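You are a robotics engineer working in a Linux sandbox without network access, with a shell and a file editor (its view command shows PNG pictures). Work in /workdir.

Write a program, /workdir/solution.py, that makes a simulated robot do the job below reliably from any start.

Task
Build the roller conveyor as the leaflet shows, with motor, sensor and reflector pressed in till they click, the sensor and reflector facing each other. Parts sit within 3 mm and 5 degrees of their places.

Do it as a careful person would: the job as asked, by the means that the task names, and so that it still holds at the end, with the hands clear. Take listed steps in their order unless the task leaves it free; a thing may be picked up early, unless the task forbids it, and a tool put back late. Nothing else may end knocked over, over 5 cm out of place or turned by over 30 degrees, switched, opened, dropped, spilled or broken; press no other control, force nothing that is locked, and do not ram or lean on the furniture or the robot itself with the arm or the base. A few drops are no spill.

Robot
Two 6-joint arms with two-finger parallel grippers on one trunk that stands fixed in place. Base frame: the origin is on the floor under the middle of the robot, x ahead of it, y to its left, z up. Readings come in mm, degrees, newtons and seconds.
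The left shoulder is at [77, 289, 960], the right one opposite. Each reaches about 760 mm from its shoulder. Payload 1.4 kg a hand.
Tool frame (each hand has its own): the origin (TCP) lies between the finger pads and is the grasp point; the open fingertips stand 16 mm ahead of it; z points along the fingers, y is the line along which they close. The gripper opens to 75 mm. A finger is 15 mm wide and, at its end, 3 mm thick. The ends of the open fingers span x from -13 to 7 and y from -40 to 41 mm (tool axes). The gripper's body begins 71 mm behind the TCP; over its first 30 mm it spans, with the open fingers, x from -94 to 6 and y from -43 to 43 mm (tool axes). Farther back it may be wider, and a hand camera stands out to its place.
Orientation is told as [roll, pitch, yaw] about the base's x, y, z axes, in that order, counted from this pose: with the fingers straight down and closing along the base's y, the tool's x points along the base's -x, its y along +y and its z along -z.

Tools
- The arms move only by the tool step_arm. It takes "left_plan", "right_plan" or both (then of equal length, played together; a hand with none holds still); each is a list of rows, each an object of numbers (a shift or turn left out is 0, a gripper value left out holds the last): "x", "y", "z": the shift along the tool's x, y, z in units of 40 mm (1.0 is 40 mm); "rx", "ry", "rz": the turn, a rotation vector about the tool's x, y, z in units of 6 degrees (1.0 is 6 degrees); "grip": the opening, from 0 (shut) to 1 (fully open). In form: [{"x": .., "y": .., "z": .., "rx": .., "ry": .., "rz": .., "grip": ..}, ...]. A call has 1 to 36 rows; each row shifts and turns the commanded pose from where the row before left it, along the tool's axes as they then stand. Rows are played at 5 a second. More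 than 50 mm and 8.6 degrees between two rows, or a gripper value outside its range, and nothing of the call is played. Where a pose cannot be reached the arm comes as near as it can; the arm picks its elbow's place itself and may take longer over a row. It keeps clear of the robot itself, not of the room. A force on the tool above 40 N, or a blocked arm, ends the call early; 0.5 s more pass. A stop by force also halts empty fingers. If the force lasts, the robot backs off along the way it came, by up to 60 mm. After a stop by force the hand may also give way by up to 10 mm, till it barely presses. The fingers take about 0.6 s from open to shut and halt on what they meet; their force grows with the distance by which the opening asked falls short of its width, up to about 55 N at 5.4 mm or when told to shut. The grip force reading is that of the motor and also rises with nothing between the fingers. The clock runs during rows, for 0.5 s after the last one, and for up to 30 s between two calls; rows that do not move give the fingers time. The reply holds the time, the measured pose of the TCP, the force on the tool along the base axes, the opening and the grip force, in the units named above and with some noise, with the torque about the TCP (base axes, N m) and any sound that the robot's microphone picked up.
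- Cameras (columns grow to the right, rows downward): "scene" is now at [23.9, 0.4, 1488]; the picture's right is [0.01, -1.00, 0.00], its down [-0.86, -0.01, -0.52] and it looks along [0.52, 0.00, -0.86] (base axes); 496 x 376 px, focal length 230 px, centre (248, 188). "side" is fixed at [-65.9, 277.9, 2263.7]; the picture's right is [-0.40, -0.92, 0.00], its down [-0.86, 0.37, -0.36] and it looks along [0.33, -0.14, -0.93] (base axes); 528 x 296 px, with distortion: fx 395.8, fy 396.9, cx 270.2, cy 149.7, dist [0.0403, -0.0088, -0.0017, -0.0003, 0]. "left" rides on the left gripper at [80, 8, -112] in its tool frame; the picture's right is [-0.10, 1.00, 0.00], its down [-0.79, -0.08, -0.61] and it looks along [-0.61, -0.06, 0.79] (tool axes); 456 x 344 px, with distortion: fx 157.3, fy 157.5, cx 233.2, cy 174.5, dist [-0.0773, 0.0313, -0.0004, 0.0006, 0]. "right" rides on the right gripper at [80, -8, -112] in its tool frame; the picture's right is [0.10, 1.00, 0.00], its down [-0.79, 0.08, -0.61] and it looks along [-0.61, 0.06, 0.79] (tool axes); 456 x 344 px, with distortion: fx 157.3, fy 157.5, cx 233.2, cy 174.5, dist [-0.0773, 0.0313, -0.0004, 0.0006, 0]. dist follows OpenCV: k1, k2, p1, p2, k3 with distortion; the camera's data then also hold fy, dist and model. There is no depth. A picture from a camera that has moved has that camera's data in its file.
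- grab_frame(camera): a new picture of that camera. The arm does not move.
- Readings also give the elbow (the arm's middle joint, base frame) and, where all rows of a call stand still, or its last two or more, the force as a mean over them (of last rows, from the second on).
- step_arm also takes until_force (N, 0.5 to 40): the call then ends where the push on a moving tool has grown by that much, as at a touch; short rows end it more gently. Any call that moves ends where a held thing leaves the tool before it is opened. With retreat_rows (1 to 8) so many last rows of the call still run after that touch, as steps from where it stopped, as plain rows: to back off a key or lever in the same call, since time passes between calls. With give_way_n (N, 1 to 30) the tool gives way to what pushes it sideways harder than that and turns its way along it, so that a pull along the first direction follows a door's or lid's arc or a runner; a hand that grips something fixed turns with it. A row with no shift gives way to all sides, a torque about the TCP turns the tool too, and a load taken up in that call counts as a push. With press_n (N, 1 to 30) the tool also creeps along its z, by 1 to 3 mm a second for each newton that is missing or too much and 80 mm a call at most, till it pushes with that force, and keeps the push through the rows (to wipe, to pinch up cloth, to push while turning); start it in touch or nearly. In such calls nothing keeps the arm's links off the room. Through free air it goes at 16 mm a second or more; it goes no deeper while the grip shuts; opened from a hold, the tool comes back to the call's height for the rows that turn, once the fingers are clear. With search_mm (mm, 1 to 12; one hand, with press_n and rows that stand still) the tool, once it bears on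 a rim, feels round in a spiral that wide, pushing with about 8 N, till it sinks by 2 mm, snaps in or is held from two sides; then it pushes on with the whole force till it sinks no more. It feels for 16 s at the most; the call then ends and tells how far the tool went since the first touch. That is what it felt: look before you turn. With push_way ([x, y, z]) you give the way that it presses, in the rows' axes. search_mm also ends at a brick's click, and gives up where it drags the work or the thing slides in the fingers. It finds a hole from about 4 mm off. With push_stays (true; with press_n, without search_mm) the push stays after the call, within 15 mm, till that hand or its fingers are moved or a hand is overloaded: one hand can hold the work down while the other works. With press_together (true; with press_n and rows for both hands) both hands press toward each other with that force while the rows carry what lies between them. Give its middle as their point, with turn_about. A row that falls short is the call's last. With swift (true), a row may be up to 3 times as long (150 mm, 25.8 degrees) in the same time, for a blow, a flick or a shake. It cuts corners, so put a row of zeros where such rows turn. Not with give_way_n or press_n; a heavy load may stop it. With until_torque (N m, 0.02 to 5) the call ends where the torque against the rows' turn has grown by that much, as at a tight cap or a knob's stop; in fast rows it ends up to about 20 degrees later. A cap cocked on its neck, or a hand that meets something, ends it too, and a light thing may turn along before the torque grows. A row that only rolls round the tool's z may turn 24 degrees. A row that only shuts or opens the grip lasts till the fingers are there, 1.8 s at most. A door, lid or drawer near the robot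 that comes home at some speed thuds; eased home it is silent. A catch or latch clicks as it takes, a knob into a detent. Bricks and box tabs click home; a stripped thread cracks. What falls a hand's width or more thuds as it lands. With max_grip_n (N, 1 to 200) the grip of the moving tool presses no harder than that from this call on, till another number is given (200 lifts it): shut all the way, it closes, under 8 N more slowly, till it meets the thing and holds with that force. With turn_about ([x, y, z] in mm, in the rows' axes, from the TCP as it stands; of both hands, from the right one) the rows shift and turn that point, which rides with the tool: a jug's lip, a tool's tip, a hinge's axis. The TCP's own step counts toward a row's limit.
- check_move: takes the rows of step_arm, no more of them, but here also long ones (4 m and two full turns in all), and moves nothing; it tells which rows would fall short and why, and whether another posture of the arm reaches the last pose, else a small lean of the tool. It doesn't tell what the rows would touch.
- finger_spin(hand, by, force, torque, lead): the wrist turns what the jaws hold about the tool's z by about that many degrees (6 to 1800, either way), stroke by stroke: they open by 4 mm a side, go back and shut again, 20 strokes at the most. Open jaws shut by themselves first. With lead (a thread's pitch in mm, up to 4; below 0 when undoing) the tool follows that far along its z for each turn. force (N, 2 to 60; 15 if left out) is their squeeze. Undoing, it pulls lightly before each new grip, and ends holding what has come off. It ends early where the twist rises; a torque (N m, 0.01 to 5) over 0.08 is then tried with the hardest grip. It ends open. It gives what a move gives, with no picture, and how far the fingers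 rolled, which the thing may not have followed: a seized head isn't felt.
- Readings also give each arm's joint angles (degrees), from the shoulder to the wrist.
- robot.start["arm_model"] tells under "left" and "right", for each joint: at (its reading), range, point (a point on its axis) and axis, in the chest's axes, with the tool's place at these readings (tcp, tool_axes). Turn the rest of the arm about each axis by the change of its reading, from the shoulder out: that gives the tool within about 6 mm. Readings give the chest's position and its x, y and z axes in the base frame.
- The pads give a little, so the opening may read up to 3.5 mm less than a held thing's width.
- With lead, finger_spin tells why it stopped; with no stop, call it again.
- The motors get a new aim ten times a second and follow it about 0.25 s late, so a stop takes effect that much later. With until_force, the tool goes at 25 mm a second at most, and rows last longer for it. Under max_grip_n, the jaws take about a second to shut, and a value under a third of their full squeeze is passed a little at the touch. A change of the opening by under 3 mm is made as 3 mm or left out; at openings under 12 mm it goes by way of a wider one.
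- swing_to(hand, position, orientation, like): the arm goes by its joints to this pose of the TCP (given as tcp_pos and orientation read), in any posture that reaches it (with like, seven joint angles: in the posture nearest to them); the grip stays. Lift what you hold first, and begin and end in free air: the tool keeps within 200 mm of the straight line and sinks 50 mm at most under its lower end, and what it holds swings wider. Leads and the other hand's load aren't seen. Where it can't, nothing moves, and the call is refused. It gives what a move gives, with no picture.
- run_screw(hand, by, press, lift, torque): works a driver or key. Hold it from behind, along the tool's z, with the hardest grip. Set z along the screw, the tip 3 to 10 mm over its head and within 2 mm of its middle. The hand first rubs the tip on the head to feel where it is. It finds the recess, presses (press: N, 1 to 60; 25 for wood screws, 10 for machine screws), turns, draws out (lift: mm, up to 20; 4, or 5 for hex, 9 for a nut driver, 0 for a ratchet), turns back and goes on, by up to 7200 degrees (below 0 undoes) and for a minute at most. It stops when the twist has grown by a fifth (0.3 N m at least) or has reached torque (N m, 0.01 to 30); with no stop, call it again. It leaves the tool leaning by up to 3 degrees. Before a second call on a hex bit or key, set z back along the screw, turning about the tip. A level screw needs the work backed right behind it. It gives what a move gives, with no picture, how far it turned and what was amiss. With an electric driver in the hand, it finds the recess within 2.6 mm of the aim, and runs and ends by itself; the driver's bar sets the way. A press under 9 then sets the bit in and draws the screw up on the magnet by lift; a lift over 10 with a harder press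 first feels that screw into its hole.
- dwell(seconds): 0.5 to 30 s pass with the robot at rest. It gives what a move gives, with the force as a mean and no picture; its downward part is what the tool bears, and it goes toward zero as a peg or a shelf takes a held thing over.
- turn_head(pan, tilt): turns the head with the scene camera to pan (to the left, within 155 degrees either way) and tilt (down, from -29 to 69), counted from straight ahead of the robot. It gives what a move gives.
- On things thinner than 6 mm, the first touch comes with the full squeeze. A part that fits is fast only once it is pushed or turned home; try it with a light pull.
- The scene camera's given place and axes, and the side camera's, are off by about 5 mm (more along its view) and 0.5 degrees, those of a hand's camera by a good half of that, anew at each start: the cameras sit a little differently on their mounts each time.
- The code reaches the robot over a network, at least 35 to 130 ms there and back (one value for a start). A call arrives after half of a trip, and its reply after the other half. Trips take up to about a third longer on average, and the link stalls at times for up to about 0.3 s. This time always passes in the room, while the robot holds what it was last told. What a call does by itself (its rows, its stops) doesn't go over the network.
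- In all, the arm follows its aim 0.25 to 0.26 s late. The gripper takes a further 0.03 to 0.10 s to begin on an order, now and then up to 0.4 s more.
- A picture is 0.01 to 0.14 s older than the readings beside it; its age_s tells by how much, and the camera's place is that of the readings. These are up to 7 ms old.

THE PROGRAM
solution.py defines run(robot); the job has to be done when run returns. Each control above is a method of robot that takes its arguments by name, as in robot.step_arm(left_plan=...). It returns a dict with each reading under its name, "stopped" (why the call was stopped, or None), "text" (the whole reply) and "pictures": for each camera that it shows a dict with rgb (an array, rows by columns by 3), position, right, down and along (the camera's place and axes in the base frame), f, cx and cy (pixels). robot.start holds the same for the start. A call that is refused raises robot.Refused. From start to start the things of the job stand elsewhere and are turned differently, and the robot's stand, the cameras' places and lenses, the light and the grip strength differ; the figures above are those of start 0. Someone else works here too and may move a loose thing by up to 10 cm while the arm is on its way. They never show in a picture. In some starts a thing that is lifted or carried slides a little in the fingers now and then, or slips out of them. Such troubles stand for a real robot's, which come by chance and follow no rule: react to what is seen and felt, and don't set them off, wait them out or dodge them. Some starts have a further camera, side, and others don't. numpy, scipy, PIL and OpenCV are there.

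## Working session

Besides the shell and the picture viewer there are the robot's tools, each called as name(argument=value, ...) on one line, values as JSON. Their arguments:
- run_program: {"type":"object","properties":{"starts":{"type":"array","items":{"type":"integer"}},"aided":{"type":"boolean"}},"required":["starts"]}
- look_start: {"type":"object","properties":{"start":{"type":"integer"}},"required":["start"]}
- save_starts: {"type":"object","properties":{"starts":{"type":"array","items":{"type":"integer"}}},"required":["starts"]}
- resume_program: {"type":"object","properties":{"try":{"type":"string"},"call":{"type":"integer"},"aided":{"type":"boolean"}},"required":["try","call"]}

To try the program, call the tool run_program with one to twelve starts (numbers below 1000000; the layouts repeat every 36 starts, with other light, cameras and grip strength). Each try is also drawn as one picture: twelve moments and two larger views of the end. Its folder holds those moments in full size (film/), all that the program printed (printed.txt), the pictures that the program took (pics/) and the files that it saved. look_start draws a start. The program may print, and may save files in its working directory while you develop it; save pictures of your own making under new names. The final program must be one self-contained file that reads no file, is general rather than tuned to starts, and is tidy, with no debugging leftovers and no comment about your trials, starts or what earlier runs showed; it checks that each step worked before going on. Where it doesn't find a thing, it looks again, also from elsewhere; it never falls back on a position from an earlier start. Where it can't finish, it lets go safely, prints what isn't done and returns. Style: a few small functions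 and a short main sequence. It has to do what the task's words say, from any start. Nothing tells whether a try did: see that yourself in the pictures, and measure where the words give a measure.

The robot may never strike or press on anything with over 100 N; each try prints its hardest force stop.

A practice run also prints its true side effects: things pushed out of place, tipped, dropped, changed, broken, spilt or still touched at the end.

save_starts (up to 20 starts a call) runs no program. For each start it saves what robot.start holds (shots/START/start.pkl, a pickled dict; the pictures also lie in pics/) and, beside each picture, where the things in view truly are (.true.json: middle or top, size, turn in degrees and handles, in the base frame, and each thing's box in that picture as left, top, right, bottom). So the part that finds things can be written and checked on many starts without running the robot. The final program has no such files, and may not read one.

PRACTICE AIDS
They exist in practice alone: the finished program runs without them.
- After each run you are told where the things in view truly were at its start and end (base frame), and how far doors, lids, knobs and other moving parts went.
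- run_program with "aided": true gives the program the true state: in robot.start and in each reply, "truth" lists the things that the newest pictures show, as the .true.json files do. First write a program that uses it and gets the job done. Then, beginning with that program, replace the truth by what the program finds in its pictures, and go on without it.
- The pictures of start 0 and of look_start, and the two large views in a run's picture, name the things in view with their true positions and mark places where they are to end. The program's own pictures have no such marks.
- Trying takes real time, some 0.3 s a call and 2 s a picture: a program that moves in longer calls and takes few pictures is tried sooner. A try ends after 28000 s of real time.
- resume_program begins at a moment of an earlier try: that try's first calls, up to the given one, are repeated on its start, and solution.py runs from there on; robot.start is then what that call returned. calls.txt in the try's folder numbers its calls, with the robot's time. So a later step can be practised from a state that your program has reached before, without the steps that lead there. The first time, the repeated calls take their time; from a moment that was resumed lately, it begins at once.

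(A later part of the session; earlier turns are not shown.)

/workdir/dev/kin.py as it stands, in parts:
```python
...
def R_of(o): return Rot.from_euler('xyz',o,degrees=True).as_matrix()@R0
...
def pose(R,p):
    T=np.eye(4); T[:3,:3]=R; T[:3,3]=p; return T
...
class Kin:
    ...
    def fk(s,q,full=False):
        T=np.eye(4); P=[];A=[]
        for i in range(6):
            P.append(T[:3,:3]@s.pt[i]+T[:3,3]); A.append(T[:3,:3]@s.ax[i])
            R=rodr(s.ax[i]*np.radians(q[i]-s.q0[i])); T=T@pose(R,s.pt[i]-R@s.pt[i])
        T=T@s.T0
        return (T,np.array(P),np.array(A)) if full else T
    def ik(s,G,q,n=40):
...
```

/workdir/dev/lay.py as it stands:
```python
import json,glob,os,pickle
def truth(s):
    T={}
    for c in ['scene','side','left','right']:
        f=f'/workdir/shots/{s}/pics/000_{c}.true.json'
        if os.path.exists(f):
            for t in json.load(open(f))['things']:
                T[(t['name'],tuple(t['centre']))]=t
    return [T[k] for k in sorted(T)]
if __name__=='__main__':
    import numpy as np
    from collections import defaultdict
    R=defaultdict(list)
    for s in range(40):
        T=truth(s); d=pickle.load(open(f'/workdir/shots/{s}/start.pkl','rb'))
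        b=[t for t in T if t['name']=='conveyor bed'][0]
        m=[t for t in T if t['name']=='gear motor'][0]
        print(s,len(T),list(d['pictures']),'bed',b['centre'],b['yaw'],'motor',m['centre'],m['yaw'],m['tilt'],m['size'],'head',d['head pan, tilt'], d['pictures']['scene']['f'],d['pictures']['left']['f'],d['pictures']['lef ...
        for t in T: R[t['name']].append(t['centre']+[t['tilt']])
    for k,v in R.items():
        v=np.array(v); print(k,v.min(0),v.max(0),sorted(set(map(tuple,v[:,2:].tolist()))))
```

View /workdir/view/a.png

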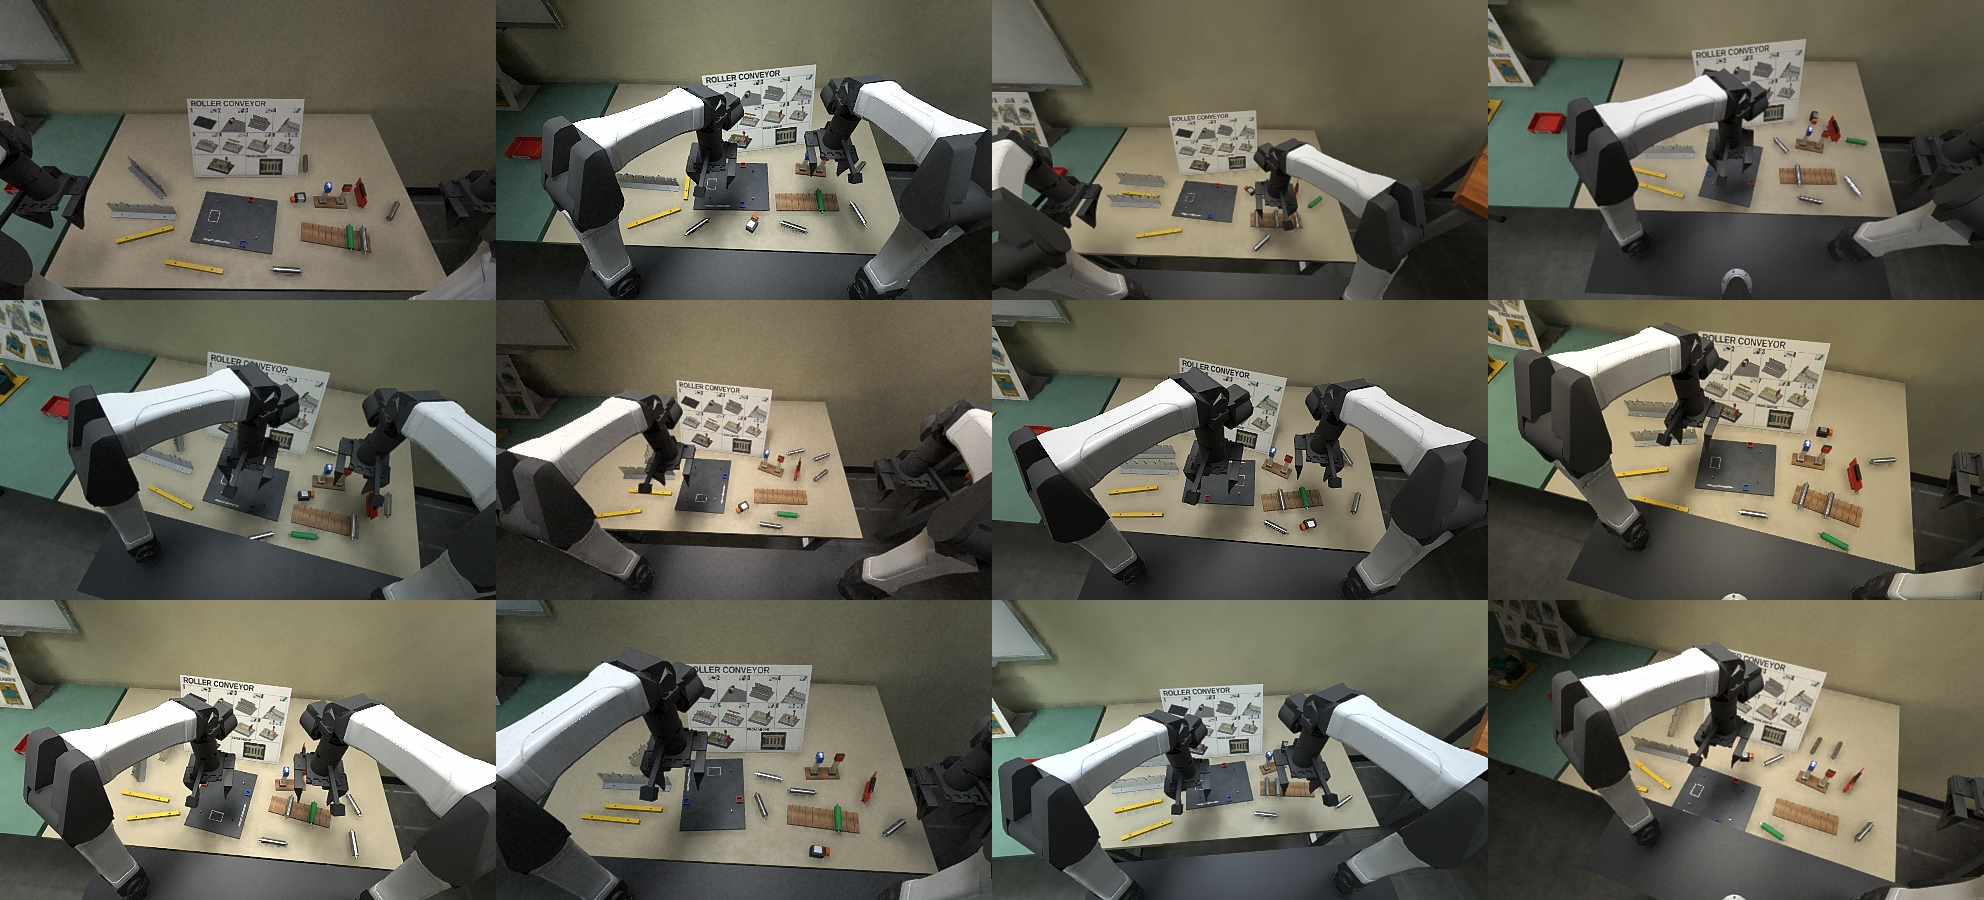

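```bash
cd /workdir; cat > solution.py <<'E'
import sys; sys.path.insert(0,'/workdir/dev')
from kin import *
import pickle
def run(robot):
    k=Kin(robot.start,'left')
    def show(r,h='left'):
        print(r['time_s'],r[h+'_tcp_pos'],r[h+'_orientation'],r[h+'_force'],r[h+'_joint angles'],r['stopped'])
    robot.step_arm(left_plan=[{'grip':0}])
    robot.swing_to(hand='left',position=[480,300,1050],orientation=[0,-70,0])
    n=np.array([-.89,0,.454])
    for z in [965,885,800]:
        for y in ([310,205,100,-5] if z!=885 else [-5,100,205,310]):
            p=np.array([574+(z-740)*.51+(y-151)*.035,y,z])
            R=R_of([0,-85,0])
            cam=p+n*112
            tcp=cam-R@np.array([80,8,-112])
            try:
                r=robot.swing_to(hand='left',position=tcp.tolist(),orientation=[0,-85,0]); show(r)
                r=robot.dwell(seconds=.5)
                r=robot.grab_frame(camera='left')
            except robot.Refused as e: print('refused',e,tcp)
E
```

```text
(no output)
```

run_program(starts=[13], aided=true)

```text
start 13: the program ran to its end; ended at 28 s after 38 calls; force stops 0; side effects: none; picture: runs/005_start13/film.png
truly, at the start (base frame, mm): conveyor bed middle [274.0, 180.0, 752.0], turned -93.0 degrees; side frame middle [390.0, 471.0, 775.0], turned -86.0 degrees; guide rail middle [284.0, 453.0, 748.0], turned 72.0 degrees; side frame middle [596.0, 495.0, 775.0], turned -170.0 degrees; guide rail middle [211.0, 534.0, 748.0], turned 94.0 degrees; drive roller middle [221.0, -46.0, 751.0], turned 163.0 degrees; steel roller middle [634.0, -211.0, 751.0], turned -103.0 degrees; steel roller middle [322.0, -346.0, 751.0], turned 60.0 degrees; steel roller middle [504.0, 22.0, 751.0], turned 47.0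 degrees; steel roller middle [628.0, -127.0, 751.0], turned 76.0 degrees; end stop middle [496.0, -281.0, 770.0], turned -113.0 degrees; gear motor middle [480.0, 130.0, 754.0], turned -53.0 degrees; light sensor middle [466.0, -112.0, 800.0], turned -99.0 degrees; reflector middle [455.0, -176.0, 800.0], turned -99.0 degrees; roller cradle middle [315.0, -145.0, 746.0], turned -90.0 degrees; conveyor leaflet middle [670.0, 151.0, 873.0], turned -92.0 degrees
truly, at the end (base frame, mm): conveyor bed middle [274.0, 180.0, 752.0], turned -93.0 degrees; side frame middle [390.0, 471.0, 775.0], turned -86.0 degrees; guide rail middle [284.0, 453.0, 748.0], turned 72.0 degrees; side frame middle [596.0, 495.0, 775.0], turned -170.0 degrees; guide rail middle [211.0, 534.0, 748.0], turned 94.0 degrees; drive roller middle [221.0, -46.0, 751.0], turned 163.0 degrees; steel roller middle [634.0, -211.0, 751.0], turned -103.0 degrees; steel roller middle [322.0, -346.0, 751.0], turned 60.0 degrees; steel roller middle [504.0, 22.0, 751.0], turned 47.0 degrees; steel roller middle [628.0, -127.0, 751.0], turned 76.0 degrees; end stop middle [496.0, -281.0, 770.0], turned -113.0 degrees; gear motor middle [480.0, 130.0, 754.0], turned -53.0 degrees; light sensor middle [466.0, -112.0, 800.0], turned -99.0 degrees; reflector middle [455.0, -176.0, 800.0], turned -99.0 degrees; conveyor leaflet middle [670.0, 151.0, 873.0], turned -92.0 degrees; post stand middle [460.0, -144.0, 749.0], turned -99.0 degrees
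3.7 [705.2, 296.8, 1071.9] [-3.0, -82.0, 2.7] [-6.5, -0.4, -1.8] [0.2, 32.8, 0.0, 78.4, -13.2, 89.9, 0.4] None
5.8 [703.4, 183.8, 1090.4] [1.5, -85.1, -4.9] [-8.3, 0.2, -1.1] [12.5, 34.2, 0.0, 74.9, -14.1, 99.1, 0.7] None
7.8 [700.8, 80.1, 1096.7] [-4.2, -86.6, 0.8] [-8.7, 1.0, -2.6] [23.7, 41.7, 0.0, 62.5, -10.5, 110.4, 1.5] None
10.3 [699.8, -21.1, 1093.4] [-6.3, -86.2, 4.2] [-5.2, 2.4, -2.3] [33.4, 65.0, 0.0, 19.6, 9.8, 121.2, 2.7] None
12.8 [663.6, -13.3, 987.2] [16.6, -81.8, -17.2] [7.0, -5.0, -0.1] [35.2, 51.4, 0.0, 65.9, -17.7, 124.4, 3.1] None
14.9 [669.3, 103.7, 988.4] [8.5, -82.5, -5.5] [5.6, 0.2, 0.2] [24.6, 39.9, 0.0, 86.7, -28.3, 117.4, 2.8] None
16.9 [672.1, 209.8, 988.5] [3.1, -82.5, 0.5] [6.7, 1.9, -0.9] [12.5, 33.8, 0.0, 97.2, -33.3, 105.9, 1.7] None
19.0 [674.5, 317.1, 989.3] [-1.5, -82.8, 5.2] [5.8, 2.9, -0.1] [-0.8, 32.2, 0.0, 100.1, -35.1, 92.9, 0.6] None
21.0 [627.0, 307.2, 912.7] [-2.7, -81.5, 3.7] [0.5, 0.5, 1.1] [-0.6, 33.9, 0.0, 117.9, -53.3, 90.4, 0.5] None
23.1 [620.7, 185.3, 925.9] [1.1, -85.4, -4.8] [-5.3, -1.0, 2.2] [14.7, 34.7, 0.0, 117.2, -57.2, 101.0, 0.8] None
25.1 [618.0, 80.6, 934.4] [-9.4, -86.8, 5.8] [-6.2, 0.0, 2.3] [27.9, 39.5, 0.0, 107.2, -53.3, 114.2, 1.9] None
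27.2 [614.1, -23.7, 937.3] [-21.9, -86.8, 18.8] [-5.7, 2.5, 1.6] [38.8, 48.5, 0.0, 89.1, -43.9, 125.6, 3.3] None
```

```bash
cd /workdir; cat > dev/sheet.py <<'E'
import sys,glob
from PIL import Image, ImageDraw
def sheet(files,dst,cols=3,s=1.4,rot=True,box=None,gamma=1):
    ims=[]
    for f in files:
        m=Image.open(f).convert('RGB') if isinstance(f,str) else Image.fromarray(f)
        if rot: m=m.rotate(180)
        if box: m=m.crop(box)
        if gamma!=1: m=m.point(lambda v:int(255*(v/255)**gamma))
        m=m.resize((int(m.width*s),int(m.height*s)),Image.BICUBIC)
        if isinstance(f,str): ImageDraw.Draw(m).text((3,3),f.split('/')[-1],fill=(255,255,0))
        ims.append(m)
    w,h=max(m.width for m in ims),max(m.height for m in ims); rows=-(-len(ims)//cols)
    o=Image.new('RGB',(w*cols,h*rows))
    for i,m in enumerate(ims): o.paste(m,(i%cols*w,i//cols*h))
    o.save(dst)
E
python3 - <<'E'
import sys,glob; sys.path.insert(0,'dev')
from sheet import *
f=sorted(glob.glob('runs/005_start13/pics/*left.png'))[1:]
print(f)
sheet([f[i] for i in [0,1,2,3,7,6,5,4,8,9,10,11]],'view/a.png',4,1.05)
E
```

```text
['runs/005_start13/pics/005_left.png', 'runs/005_start13/pics/009_left.png', 'runs/005_start13/pics/012_left.png', 'runs/005_start13/pics/016_left.png', 'runs/005_start13/pics/019_left.png', 'runs/005_start13/pics/022_left.png', 'runs/005_start13/pics/026_left.png', 'runs/005_start13/pics/029_left.png', 'runs/005_start13/pics/033_left.png', 'runs/005_start13/pics/036_left.png', 'runs/005_start13/pics/039_left.png', 'runs/005_start13/pics/043_left.png']
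```

View /workdir/view/a.png

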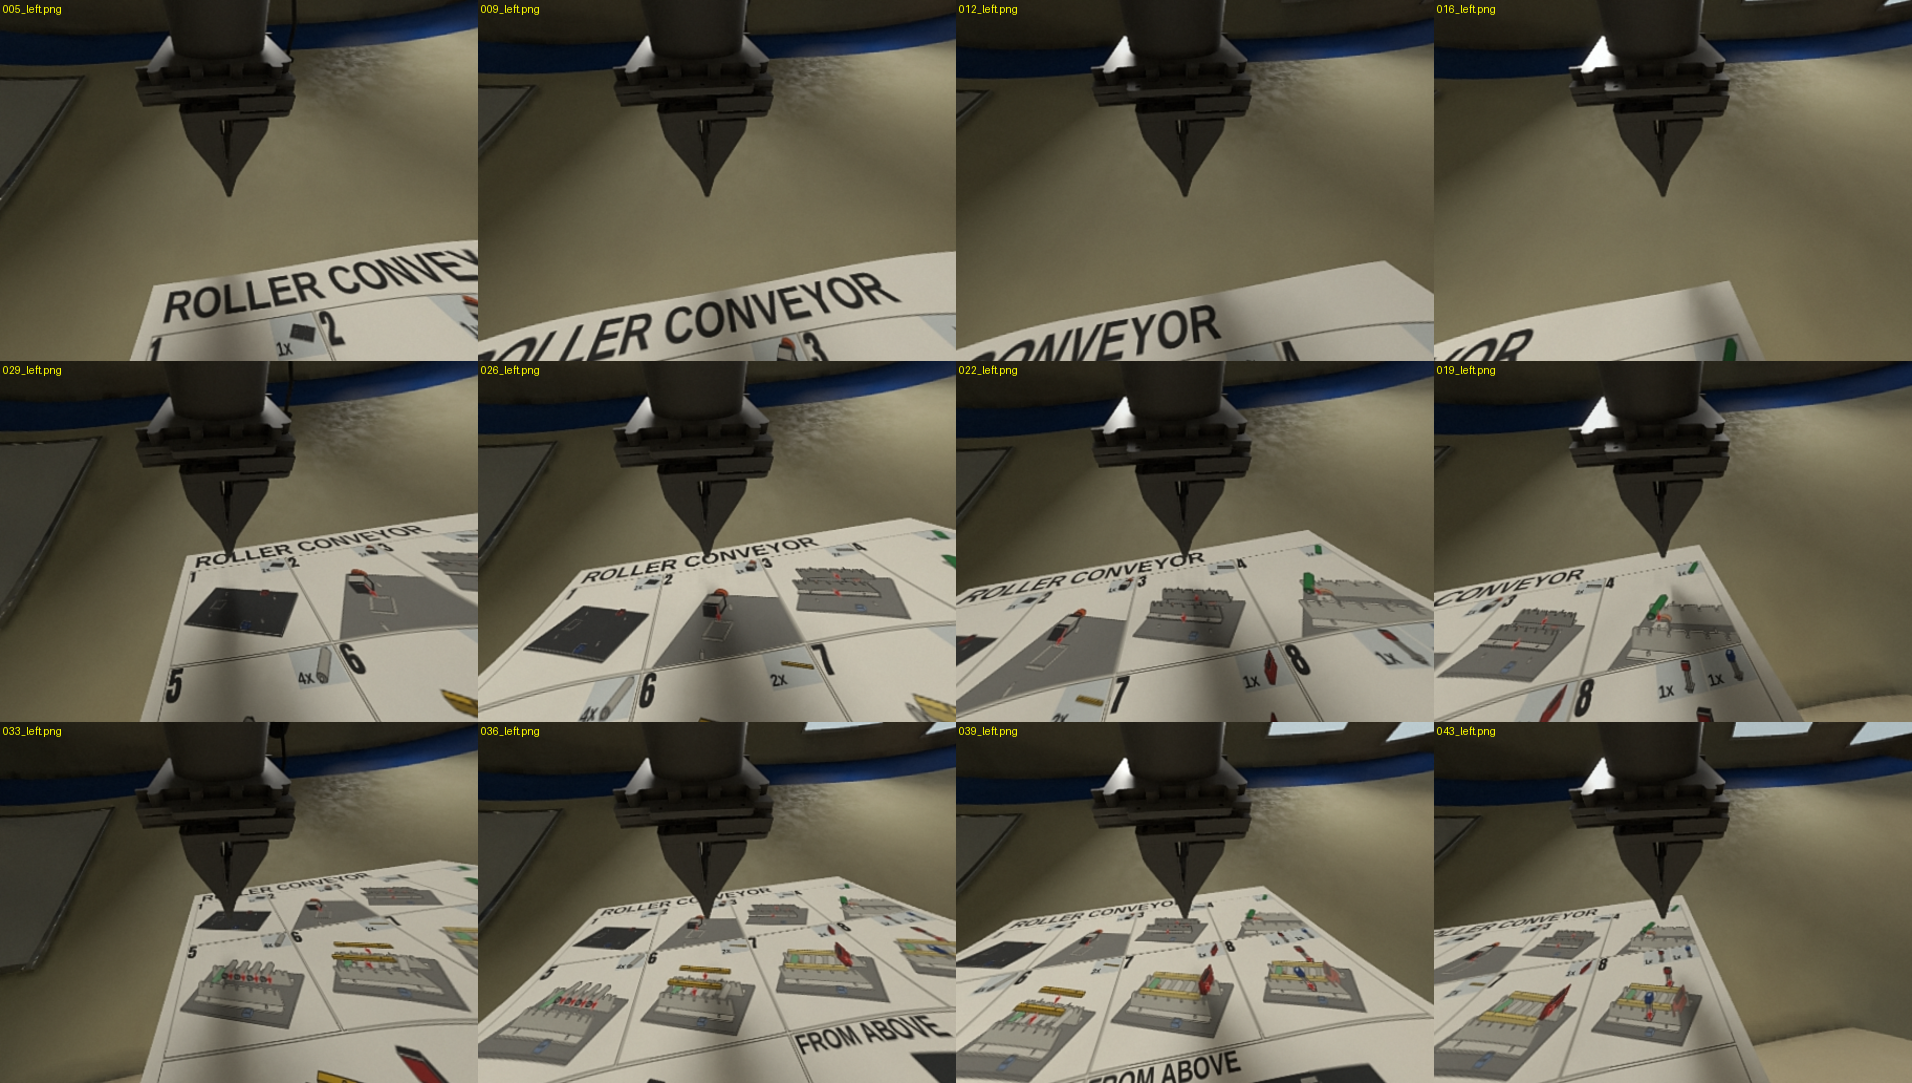

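```bash
cd /workdir; cat > solution.py <<'E'
import sys; sys.path.insert(0,'/workdir/dev')
from kin import *
import pickle
def run(robot):
    k=Kin(robot.start,'left')
    def show(r,h='left'):
        print(r['time_s'],r[h+'_tcp_pos'],r[h+'_orientation'],r[h+'_force'],r[h+'_joint angles'],r['stopped'])
    robot.step_arm(left_plan=[{'grip':0}])
    robot.swing_to(hand='left',position=[480,300,1050],orientation=[0,-70,0])
    n=np.array([-.89,0,.454])
    for z,ys in [(985,[310,205,100,-5]),(905,[-5,100,205,310]),(835,[255,45])]:
        for y in ys:
            p=np.array([574+(z-740)*.51+(y-151)*.035,y,z])
            tcp=p+n*8
            try:
                r=robot.swing_to(hand='left',position=(tcp+n*20).tolist(),orientation=[0,-62,0]); show(r)
                r=robot.step_arm(left_plan=[{'z':.4}]); show(r)
                r=robot.grab_frame(camera='left')
                r=robot.step_arm(left_plan=[{'z':-.4}]); show(r)
            except robot.Refused as e: print('refused',e,tcp)
E
```

```text
(no output)
```

run_program(starts=[13], aided=true)

```text
start 13: the program ran to its end; ended at 26 s after 39 calls; force stops 0; side effects: none; picture: runs/006_start13/film.png
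truly, at the start (base frame, mm): conveyor bed middle [274.0, 180.0, 752.0], turned -93.0 degrees; side frame middle [390.0, 471.0, 775.0], turned -86.0 degrees; guide rail middle [284.0, 453.0, 748.0], turned 72.0 degrees; side frame middle [596.0, 495.0, 775.0], turned -170.0 degrees; guide rail middle [211.0, 534.0, 748.0], turned 94.0 degrees; drive roller middle [221.0, -46.0, 751.0], turned 163.0 degrees; steel roller middle [634.0, -211.0, 751.0], turned -103.0 degrees; steel roller middle [322.0, -346.0, 751.0], turned 60.0 degrees; steel roller middle [504.0, 22.0, 751.0], turned 47.0 degrees; steel roller middle [628.0, -127.0, 751.0], turned 76.0 degrees; end stop middle [496.0, -281.0, 770.0], turned -113.0 degrees; gear motor middle [480.0, 130.0, 754.0], turned -53.0 degrees; light sensor middle [466.0, -112.0, 800.0], turned -99.0 degrees; reflector middle [455.0, -176.0, 800.0], turned -99.0 degrees; roller cradle middle [315.0, -145.0, 746.0], turned -90.0 degrees; conveyor leaflet middle [670.0, 151.0, 873.0], turned -92.0 degrees
truly, at the end (base frame, mm): conveyor bed middle [274.0, 180.0, 752.0], turned -93.0 degrees; side frame middle [390.0, 471.0, 775.0], turned -86.0 degrees; guide rail middle [284.0, 453.0, 748.0], turned 72.0 degrees; side frame middle [596.0, 495.0, 775.0], turned -170.0 degrees; guide rail middle [211.0, 534.0, 748.0], turned 94.0 degrees; drive roller middle [221.0, -46.0, 751.0], turned 163.0 degrees; steel roller middle [634.0, -211.0, 751.0], turned -103.0 degrees; steel roller middle [322.0, -346.0, 751.0], turned 60.0 degrees; steel roller middle [504.0, 22.0, 751.0], turned 47.0 degrees; steel roller middle [628.0, -127.0, 751.0], turned 76.0 degrees; end stop middle [496.0, -281.0, 770.0], turned -113.0 degrees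; gear motor middle [480.0, 130.0, 754.0], turned -53.0 degrees; light sensor middle [466.0, -112.0, 800.0], turned -99.0 degrees; reflector middle [455.0, -176.0, 800.0], turned -99.0 degrees; conveyor leaflet middle [670.0, 151.0, 873.0], turned -92.0 degrees; post stand middle [460.0, -144.0, 749.0], turned -99.0 degrees
.5, 200.0, 981.6] [0.7, -60.7, -1.6] [8.0, -0.5, -0.4] [11.2, 39.9, 0.0, 69.4, 10.4, 99.1, 4.8] None
8.8 [672.0, 86.9, 1018.4] [-3.0, -64.9, -0.7] [-8.6, 0.7, -1.7] [22.9, 43.9, 0.0, 57.2, 15.2, 107.1, 9.7] None
9.6 [681.3, 93.1, 1001.1] [-1.0, -63.2, -0.2] [-10.2, 4.0, -2.2] [22.5, 48.0, 0.0, 52.6, 17.8, 108.8, 10.4] None
10.4 [673.7, 95.9, 979.4] [1.4, -60.3, -2.2] [7.4, -4.1, -0.4] [22.5, 48.0, 0.0, 55.2, 18.4, 108.9, 10.5] None
refused it found no way there; nothing moved [686.37   -5.    988.632]
11.4 [620.8, -16.6, 931.7] [0.2, -61.1, -3.9] [-0.6, -2.6, 1.1] [35.3, 50.3, 0.0, 62.1, 10.5, 117.3, 16.4] None
12.2 [634.2, -8.1, 914.6] [0.2, -61.7, -0.9] [-7.3, 4.6, -0.4] [34.3, 53.7, 0.0, 60.0, 9.1, 119.1, 17.4] None
13.0 [627.4, -4.9, 898.8] [2.3, -60.0, -2.9] [7.2, -4.1, -1.2] [34.4, 53.8, 0.0, 62.3, 8.8, 119.1, 17.4] None
14.0 [631.4, 112.3, 901.3] [2.8, -59.5, 0.5] [7.8, -1.2, -0.4] [23.6, 41.7, 0.0, 83.7, -1.8, 113.3, 13.1] None
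14.7 [640.9, 103.0, 917.4] [-0.2, -62.1, 1.1] [-6.0, 2.1, 1.0] [23.6, 41.6, 0.0, 82.0, -3.4, 111.5, 12.2] None
15.6 [635.3, 102.7, 907.2] [0.9, -60.9, -0.2] [5.8, -2.0, -0.4] [23.8, 41.7, 0.0, 83.4, -3.6, 111.4, 12.1] None
16.4 [634.3, 216.9, 901.4] [1.5, -59.5, 2.3] [6.1, 1.2, -1.2] [11.5, 35.6, 0.0, 94.5, -8.7, 103.3, 7.1] None
17.2 [642.0, 209.2, 913.1] [-0.1, -61.5, 1.0] [-6.4, 1.8, 0.4] [11.5, 35.5, 0.0, 93.5, -9.9, 100.9, 6.0] None
18.0 [637.4, 209.0, 904.7] [0.4, -60.5, 0.4] [5.1, -1.9, -0.9] [11.6, 35.6, 0.0, 94.6, -10.2, 100.8, 6.0] None
18.9 [638.3, 322.8, 903.8] [0.4, -60.0, 3.4] [7.8, 1.9, -1.2] [-1.8, 34.3, 0.0, 96.9, -11.1, 91.8, 0.8] None
19.7 [644.8, 314.7, 911.2] [-0.3, -61.2, 1.5] [-5.7, 0.4, 0.8] [-1.5, 34.5, 0.0, 95.6, -11.3, 89.7, 0.0] None
20.5 [638.5, 314.4, 901.4] [-0.3, -60.1, 1.4] [5.8, 0.1, -1.9] [-1.5, 34.5, 0.0, 97.2, -11.8, 89.6, 0.0] None
21.5 [595.2, 250.9, 846.2] [0.2, -59.2, -2.3] [0.3, -0.9, 2.3] [6.2, 34.3, 0.0, 112.2, -25.6, 93.6, 2.0] None
22.3 [607.9, 251.9, 840.0] [0.3, -61.2, -1.2] [-4.8, -0.1, 1.8] [6.2, 37.3, 0.0, 110.5, -28.9, 94.7, 2.4] None
23.1 [599.1, 252.0, 832.0] [0.5, -60.0, -1.4] [4.8, -0.6, -3.4] [6.4, 37.1, 0.0, 112.2, -29.2, 94.8, 2.5] None
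24.2 [589.4, 19.1, 865.1] [-5.0, -64.3, -1.2] [-7.3, -0.1, 1.9] [33.4, 43.8, 0.0, 93.3, -19.0, 114.0, 14.7] None
24.9 [603.8, 38.7, 851.4] [-1.3, -63.1, 0.3] [-6.1, 2.9, 0.8] [31.9, 47.1, 0.0, 89.4, -16.0, 117.0, 15.7] None
25.8 [594.3, 42.7, 837.2] [1.1, -61.2, -1.9] [5.0, -2.6, -2.7] [32.0, 47.2, 0.0, 91.3, -15.7, 117.2, 15.8] None
```

```bash
cd /workdir; python3 - <<'E'
import sys,glob; sys.path.insert(0,'dev')
from sheet import *
f=sorted(glob.glob('runs/006_start13/pics/*left.png'))[1:]
print(f)
sheet(f[:3]+f[3:4],'view/a.png',2,3.2,box=(80,180,380,344),gamma=.7)
sheet(f[4:],'view/b.png',2,3.0,box=(70,180,390,344),gamma=.7)
E
```

```text
['runs/006_start13/pics/005_left.png', 'runs/006_start13/pics/010_left.png', 'runs/006_start13/pics/014_left.png', 'runs/006_start13/pics/020_left.png', 'runs/006_start13/pics/024_left.png', 'runs/006_start13/pics/029_left.png', 'runs/006_start13/pics/033_left.png', 'runs/006_start13/pics/038_left.png', 'runs/006_start13/pics/042_left.png']
```

View /workdir/view/a.png

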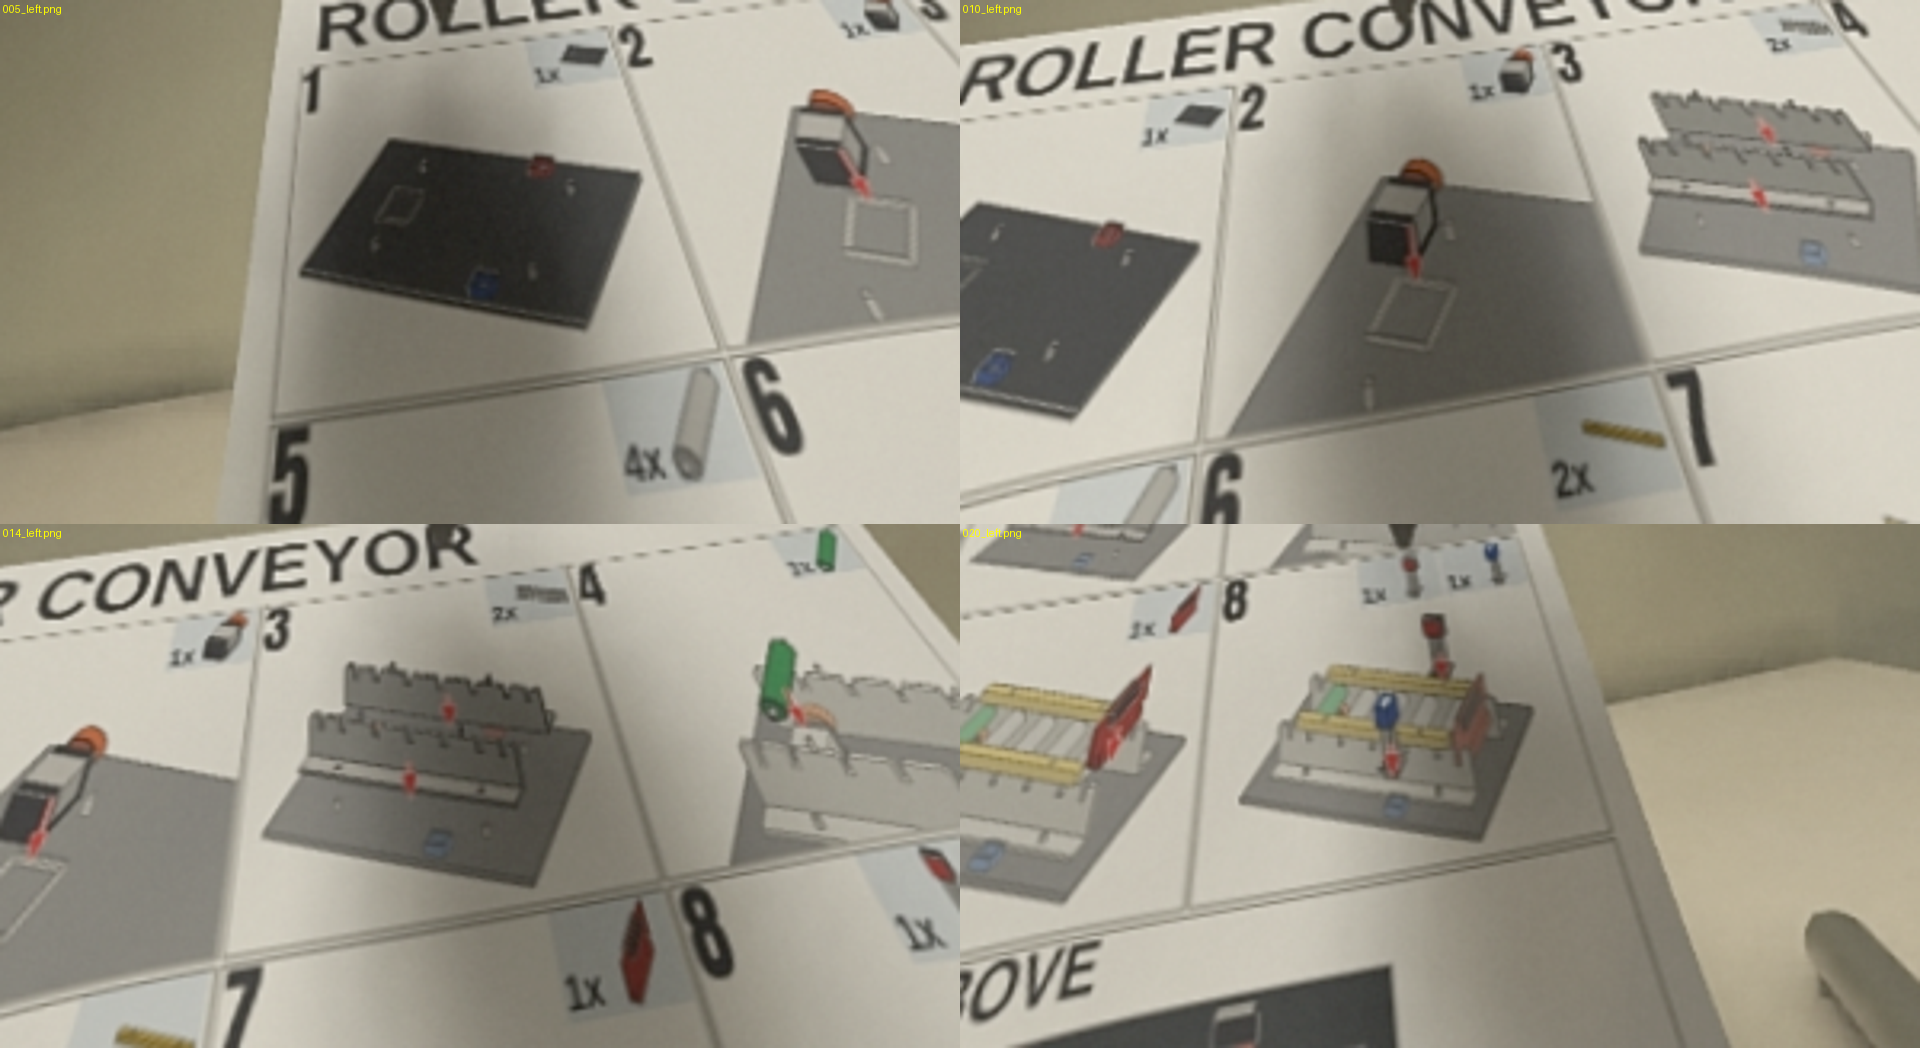

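View /workdir/view/b.png

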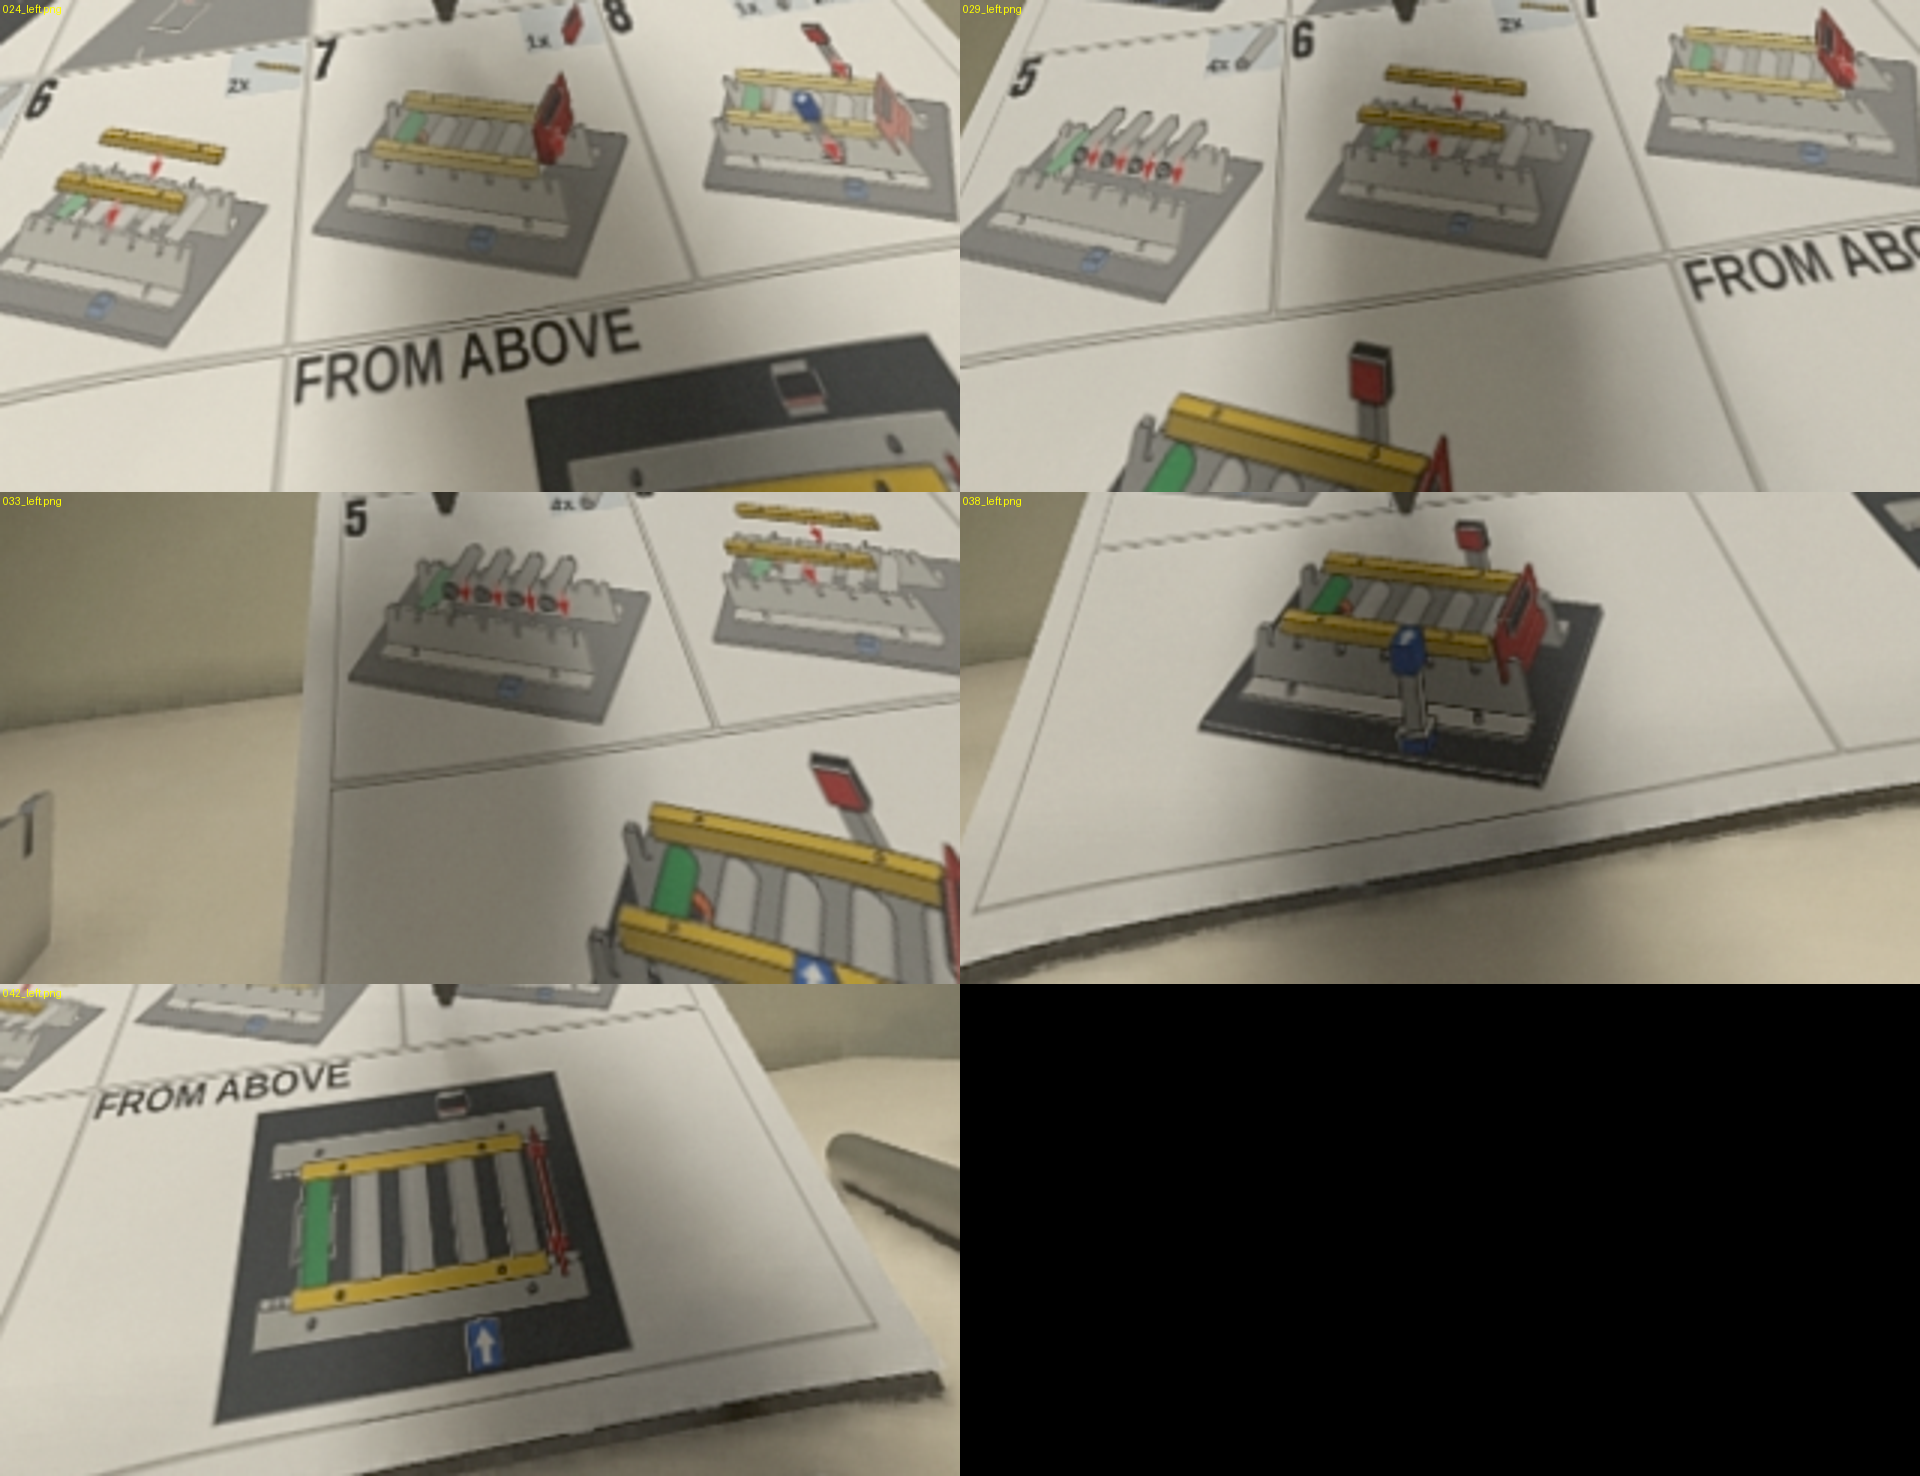

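```bash
cd /workdir
cat > solution.py <<'E'
import sys; sys.path.insert(0,'/workdir/dev')
from kin import *
import pickle
def run(robot):
    log=[]
    for h,poses in [('left',[([430,130,900],[0,0,0]),([560,300,850],[0,-20,30])]),('right',[([380,-150,920],[0,0,40])])]:
      k=Kin(robot.start,h)
      for p,o in poses:
        r=robot.swing_to(hand=h,position=p,orientation=o)
        C=pose(R_of(o),p)
        q0,e=k.ik(C,np.array(r[h+'_joint angles'])[J])
        def rec(r,q,tag):
            qm,_=k.ik(pose(R_of(r[h+'_orientation']),r[h+'_tcp_pos']),np.array(r[h+'_joint angles'])[J])
            log.append(dict(h=h,p=p,tag=tag,qc=q,qm=qm,qj=np.array(r[h+'_joint angles'])[J],r={a:b for a,b in r.items() if a not in('truth','text')}))
        rec(r,q0,'swing')
        for i in range(3): rec(robot.dwell(seconds=.5),q0,'dwell')
        amp=np.array([1,1,1,2,2,2])
        seq=list(np.arange(1,9)*.25)+list(np.arange(7,-9,-1)*.25)+list(np.arange(-7,1)*.25)+[2,-2,1.5,-1.5,1,-1,.5,-.5,0]
        for s in seq:
            q=q0+amp*s
            G=k.fk(q); D=np.linalg.inv(C)@G
            rv=np.degrees(Rot.from_matrix(D[:3,:3]).as_rotvec())
            n=int(max(np.linalg.norm(rv)/8,np.linalg.norm(D[:3,3])/45))+1
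            rows=[]
            qa,_=k.ik(C,q)
            for i in range(1,n+1):
                G=k.fk(qa+(q-qa)*i/n); D=np.linalg.inv(C)@G; C=G
                rv=np.degrees(Rot.from_matrix(D[:3,:3]).as_rotvec())
                rows.append(dict(zip(['x','y','z','rx','ry','rz'],np.r_[D[:3,3]/40,rv/6].tolist())))
            r=robot.step_arm(**{h+'_plan':rows}); rec(r,q,'step')
            r=robot.dwell(seconds=.6); rec(r,q,'dwell')
      robot.swing_to(hand=h,position=[300,450 if h=='left' else -450,950],orientation=[0,0,0])
    pickle.dump(log,open('log.pkl','wb'))
E
```

```text
(no output)
```

run_program(starts=[2,4], aided=true)

```text
start 2: the program ran to its end; ended at 265 s after 260 calls; force stops 0; side effects: none; picture: runs/007_start2/film.png
truly, at the start (base frame, mm): conveyor bed middle [425.0, 52.0, 752.0], turned -99.0 degrees; side frame middle [446.0, 394.0, 775.0], turned -93.0 degrees; guide rail middle [257.0, 179.0, 748.0], turned 81.0 degrees; side frame middle [603.0, 424.0, 775.0], turned -131.0 degrees; guide rail middle [366.0, 363.0, 748.0], turned -74.0 degrees; drive roller middle [356.0, -333.0, 759.0], turned -100.0 degrees; steel roller middle [349.0, -377.0, 759.0], turned -100.0 degrees; steel roller middle [464.0, -518.0, 751.0], turned 53.0 degrees; steel roller middle [696.0, -230.0, 751.0], turned 82.0 degrees; steel roller middle [248.0, -112.0, 751.0], turned 176.0 degrees; end stop middle [527.0, -410.0, 770.0], turned -93.0 degrees; gear motor middle [517.0, -178.0, 754.0], turned 115.0 degrees; light sensor middle [507.0, -267.0, 800.0], turned -92.0 degrees; reflector middle [504.0, -332.0, 800.0], turned -92.0 degrees; roller cradle middle [364.0, -289.0, 746.0], turned -100.0 degrees; post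 stand middle [505.0, -299.0, 749.0], turned -92.0 degrees
truly, at the end (base frame, mm): conveyor bed middle [425.0, 52.0, 752.0], turned -99.0 degrees; side frame middle [446.0, 394.0, 775.0], turned -93.0 degrees; guide rail middle [257.0, 179.0, 748.0], turned 81.0 degrees; side frame middle [603.0, 424.0, 775.0], turned -131.0 degrees; guide rail middle [366.0, 363.0, 748.0], turned -74.0 degrees; drive roller middle [356.0, -333.0, 759.0], turned -100.0 degrees; steel roller middle [349.0, -377.0, 759.0], turned -100.0 degrees; steel roller middle [464.0, -518.0, 751.0], turned 53.0 degrees; steel roller middle [696.0, -230.0, 751.0], turned 82.0 degrees; steel roller middle [248.0, -112.0, 751.0], turned 176.0 degrees; end stop middle [527.0, -410.0, 770.0], turned -93.0 degrees; gear motor middle [517.0, -178.0, 754.0], turned 115.0 degrees; light sensor middle [507.0, -267.0, 800.0], turned -92.0 degrees; reflector middle [504.0, -332.0, 800.0], turned -92.0 degrees; roller cradle middle [364.0, -289.0, 746.0], turned -100.0 degrees; post stand middle [505.0, -299.0, 749.0], turned -92.0 degrees

start 4: the program ran to its end; ended at 265 s after 260 calls; force stops 0; side effects: none; picture: runs/007_start4/film.png
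truly, at the start (base frame, mm): conveyor bed middle [512.0, 184.0, 752.0], turned -95.0 degrees; side frame middle [479.0, 522.0, 775.0], turned -91.0 degrees; guide rail middle [334.0, 362.0, 748.0], turned -79.0 degrees; side frame middle [609.0, 537.0, 775.0], turned -93.0 degrees; guide rail middle [533.0, 515.0, 748.0], turned -96.0 degrees; drive roller middle [514.0, -340.0, 751.0], turned 40.0 degrees; steel roller middle [415.0, -234.0, 759.0], turned -90.0 degrees; steel roller middle [415.0, -58.0, 759.0], turned -90.0 degrees; steel roller middle [306.0, -76.0, 751.0], turned -135.0 degrees; steel roller middle [415.0, -146.0, 759.0], turned -90.0 degrees; end stop middle [562.0, -250.0, 770.0], turned -104.0 degrees; gear motor middle [573.0, -26.0, 754.0], turned 61.0 degrees; light sensor middle [560.0, -109.0, 800.0], turned -83.0 degrees; reflector middle [567.0, -174.0, 800.0], turned -83.0 degrees; roller cradle middle [415.0, -145.0, 746.0], turned -90.0 degrees; post stand middle [563.0, -142.0, 749.0], turned -83.0 degrees
truly, at the end (base frame, mm): conveyor bed middle [512.0, 184.0, 752.0], turned -95.0 degrees; side frame middle [479.0, 522.0, 775.0], turned -91.0 degrees; guide rail middle [334.0, 362.0, 748.0], turned -79.0 degrees; side frame middle [609.0, 537.0, 775.0], turned -93.0 degrees; guide rail middle [533.0, 515.0, 748.0], turned -96.0 degrees; drive roller middle [514.0, -340.0, 751.0], turned 40.0 degrees; steel roller middle [415.0, -234.0, 759.0], turned -90.0 degrees; steel roller middle [415.0, -58.0, 759.0], turned -90.0 degrees; steel roller middle [306.0, -76.0, 751.0], turned -135.0 degrees; steel roller middle [415.0, -146.0, 759.0], turned -90.0 degrees; end stop middle [562.0, -250.0, 770.0], turned -104.0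 degrees; gear motor middle [573.0, -26.0, 754.0], turned 61.0 degrees; light sensor middle [560.0, -109.0, 800.0], turned -83.0 degrees; reflector middle [567.0, -174.0, 800.0], turned -83.0 degrees; roller cradle middle [415.0, -145.0, 746.0], turned -90.0 degrees
```

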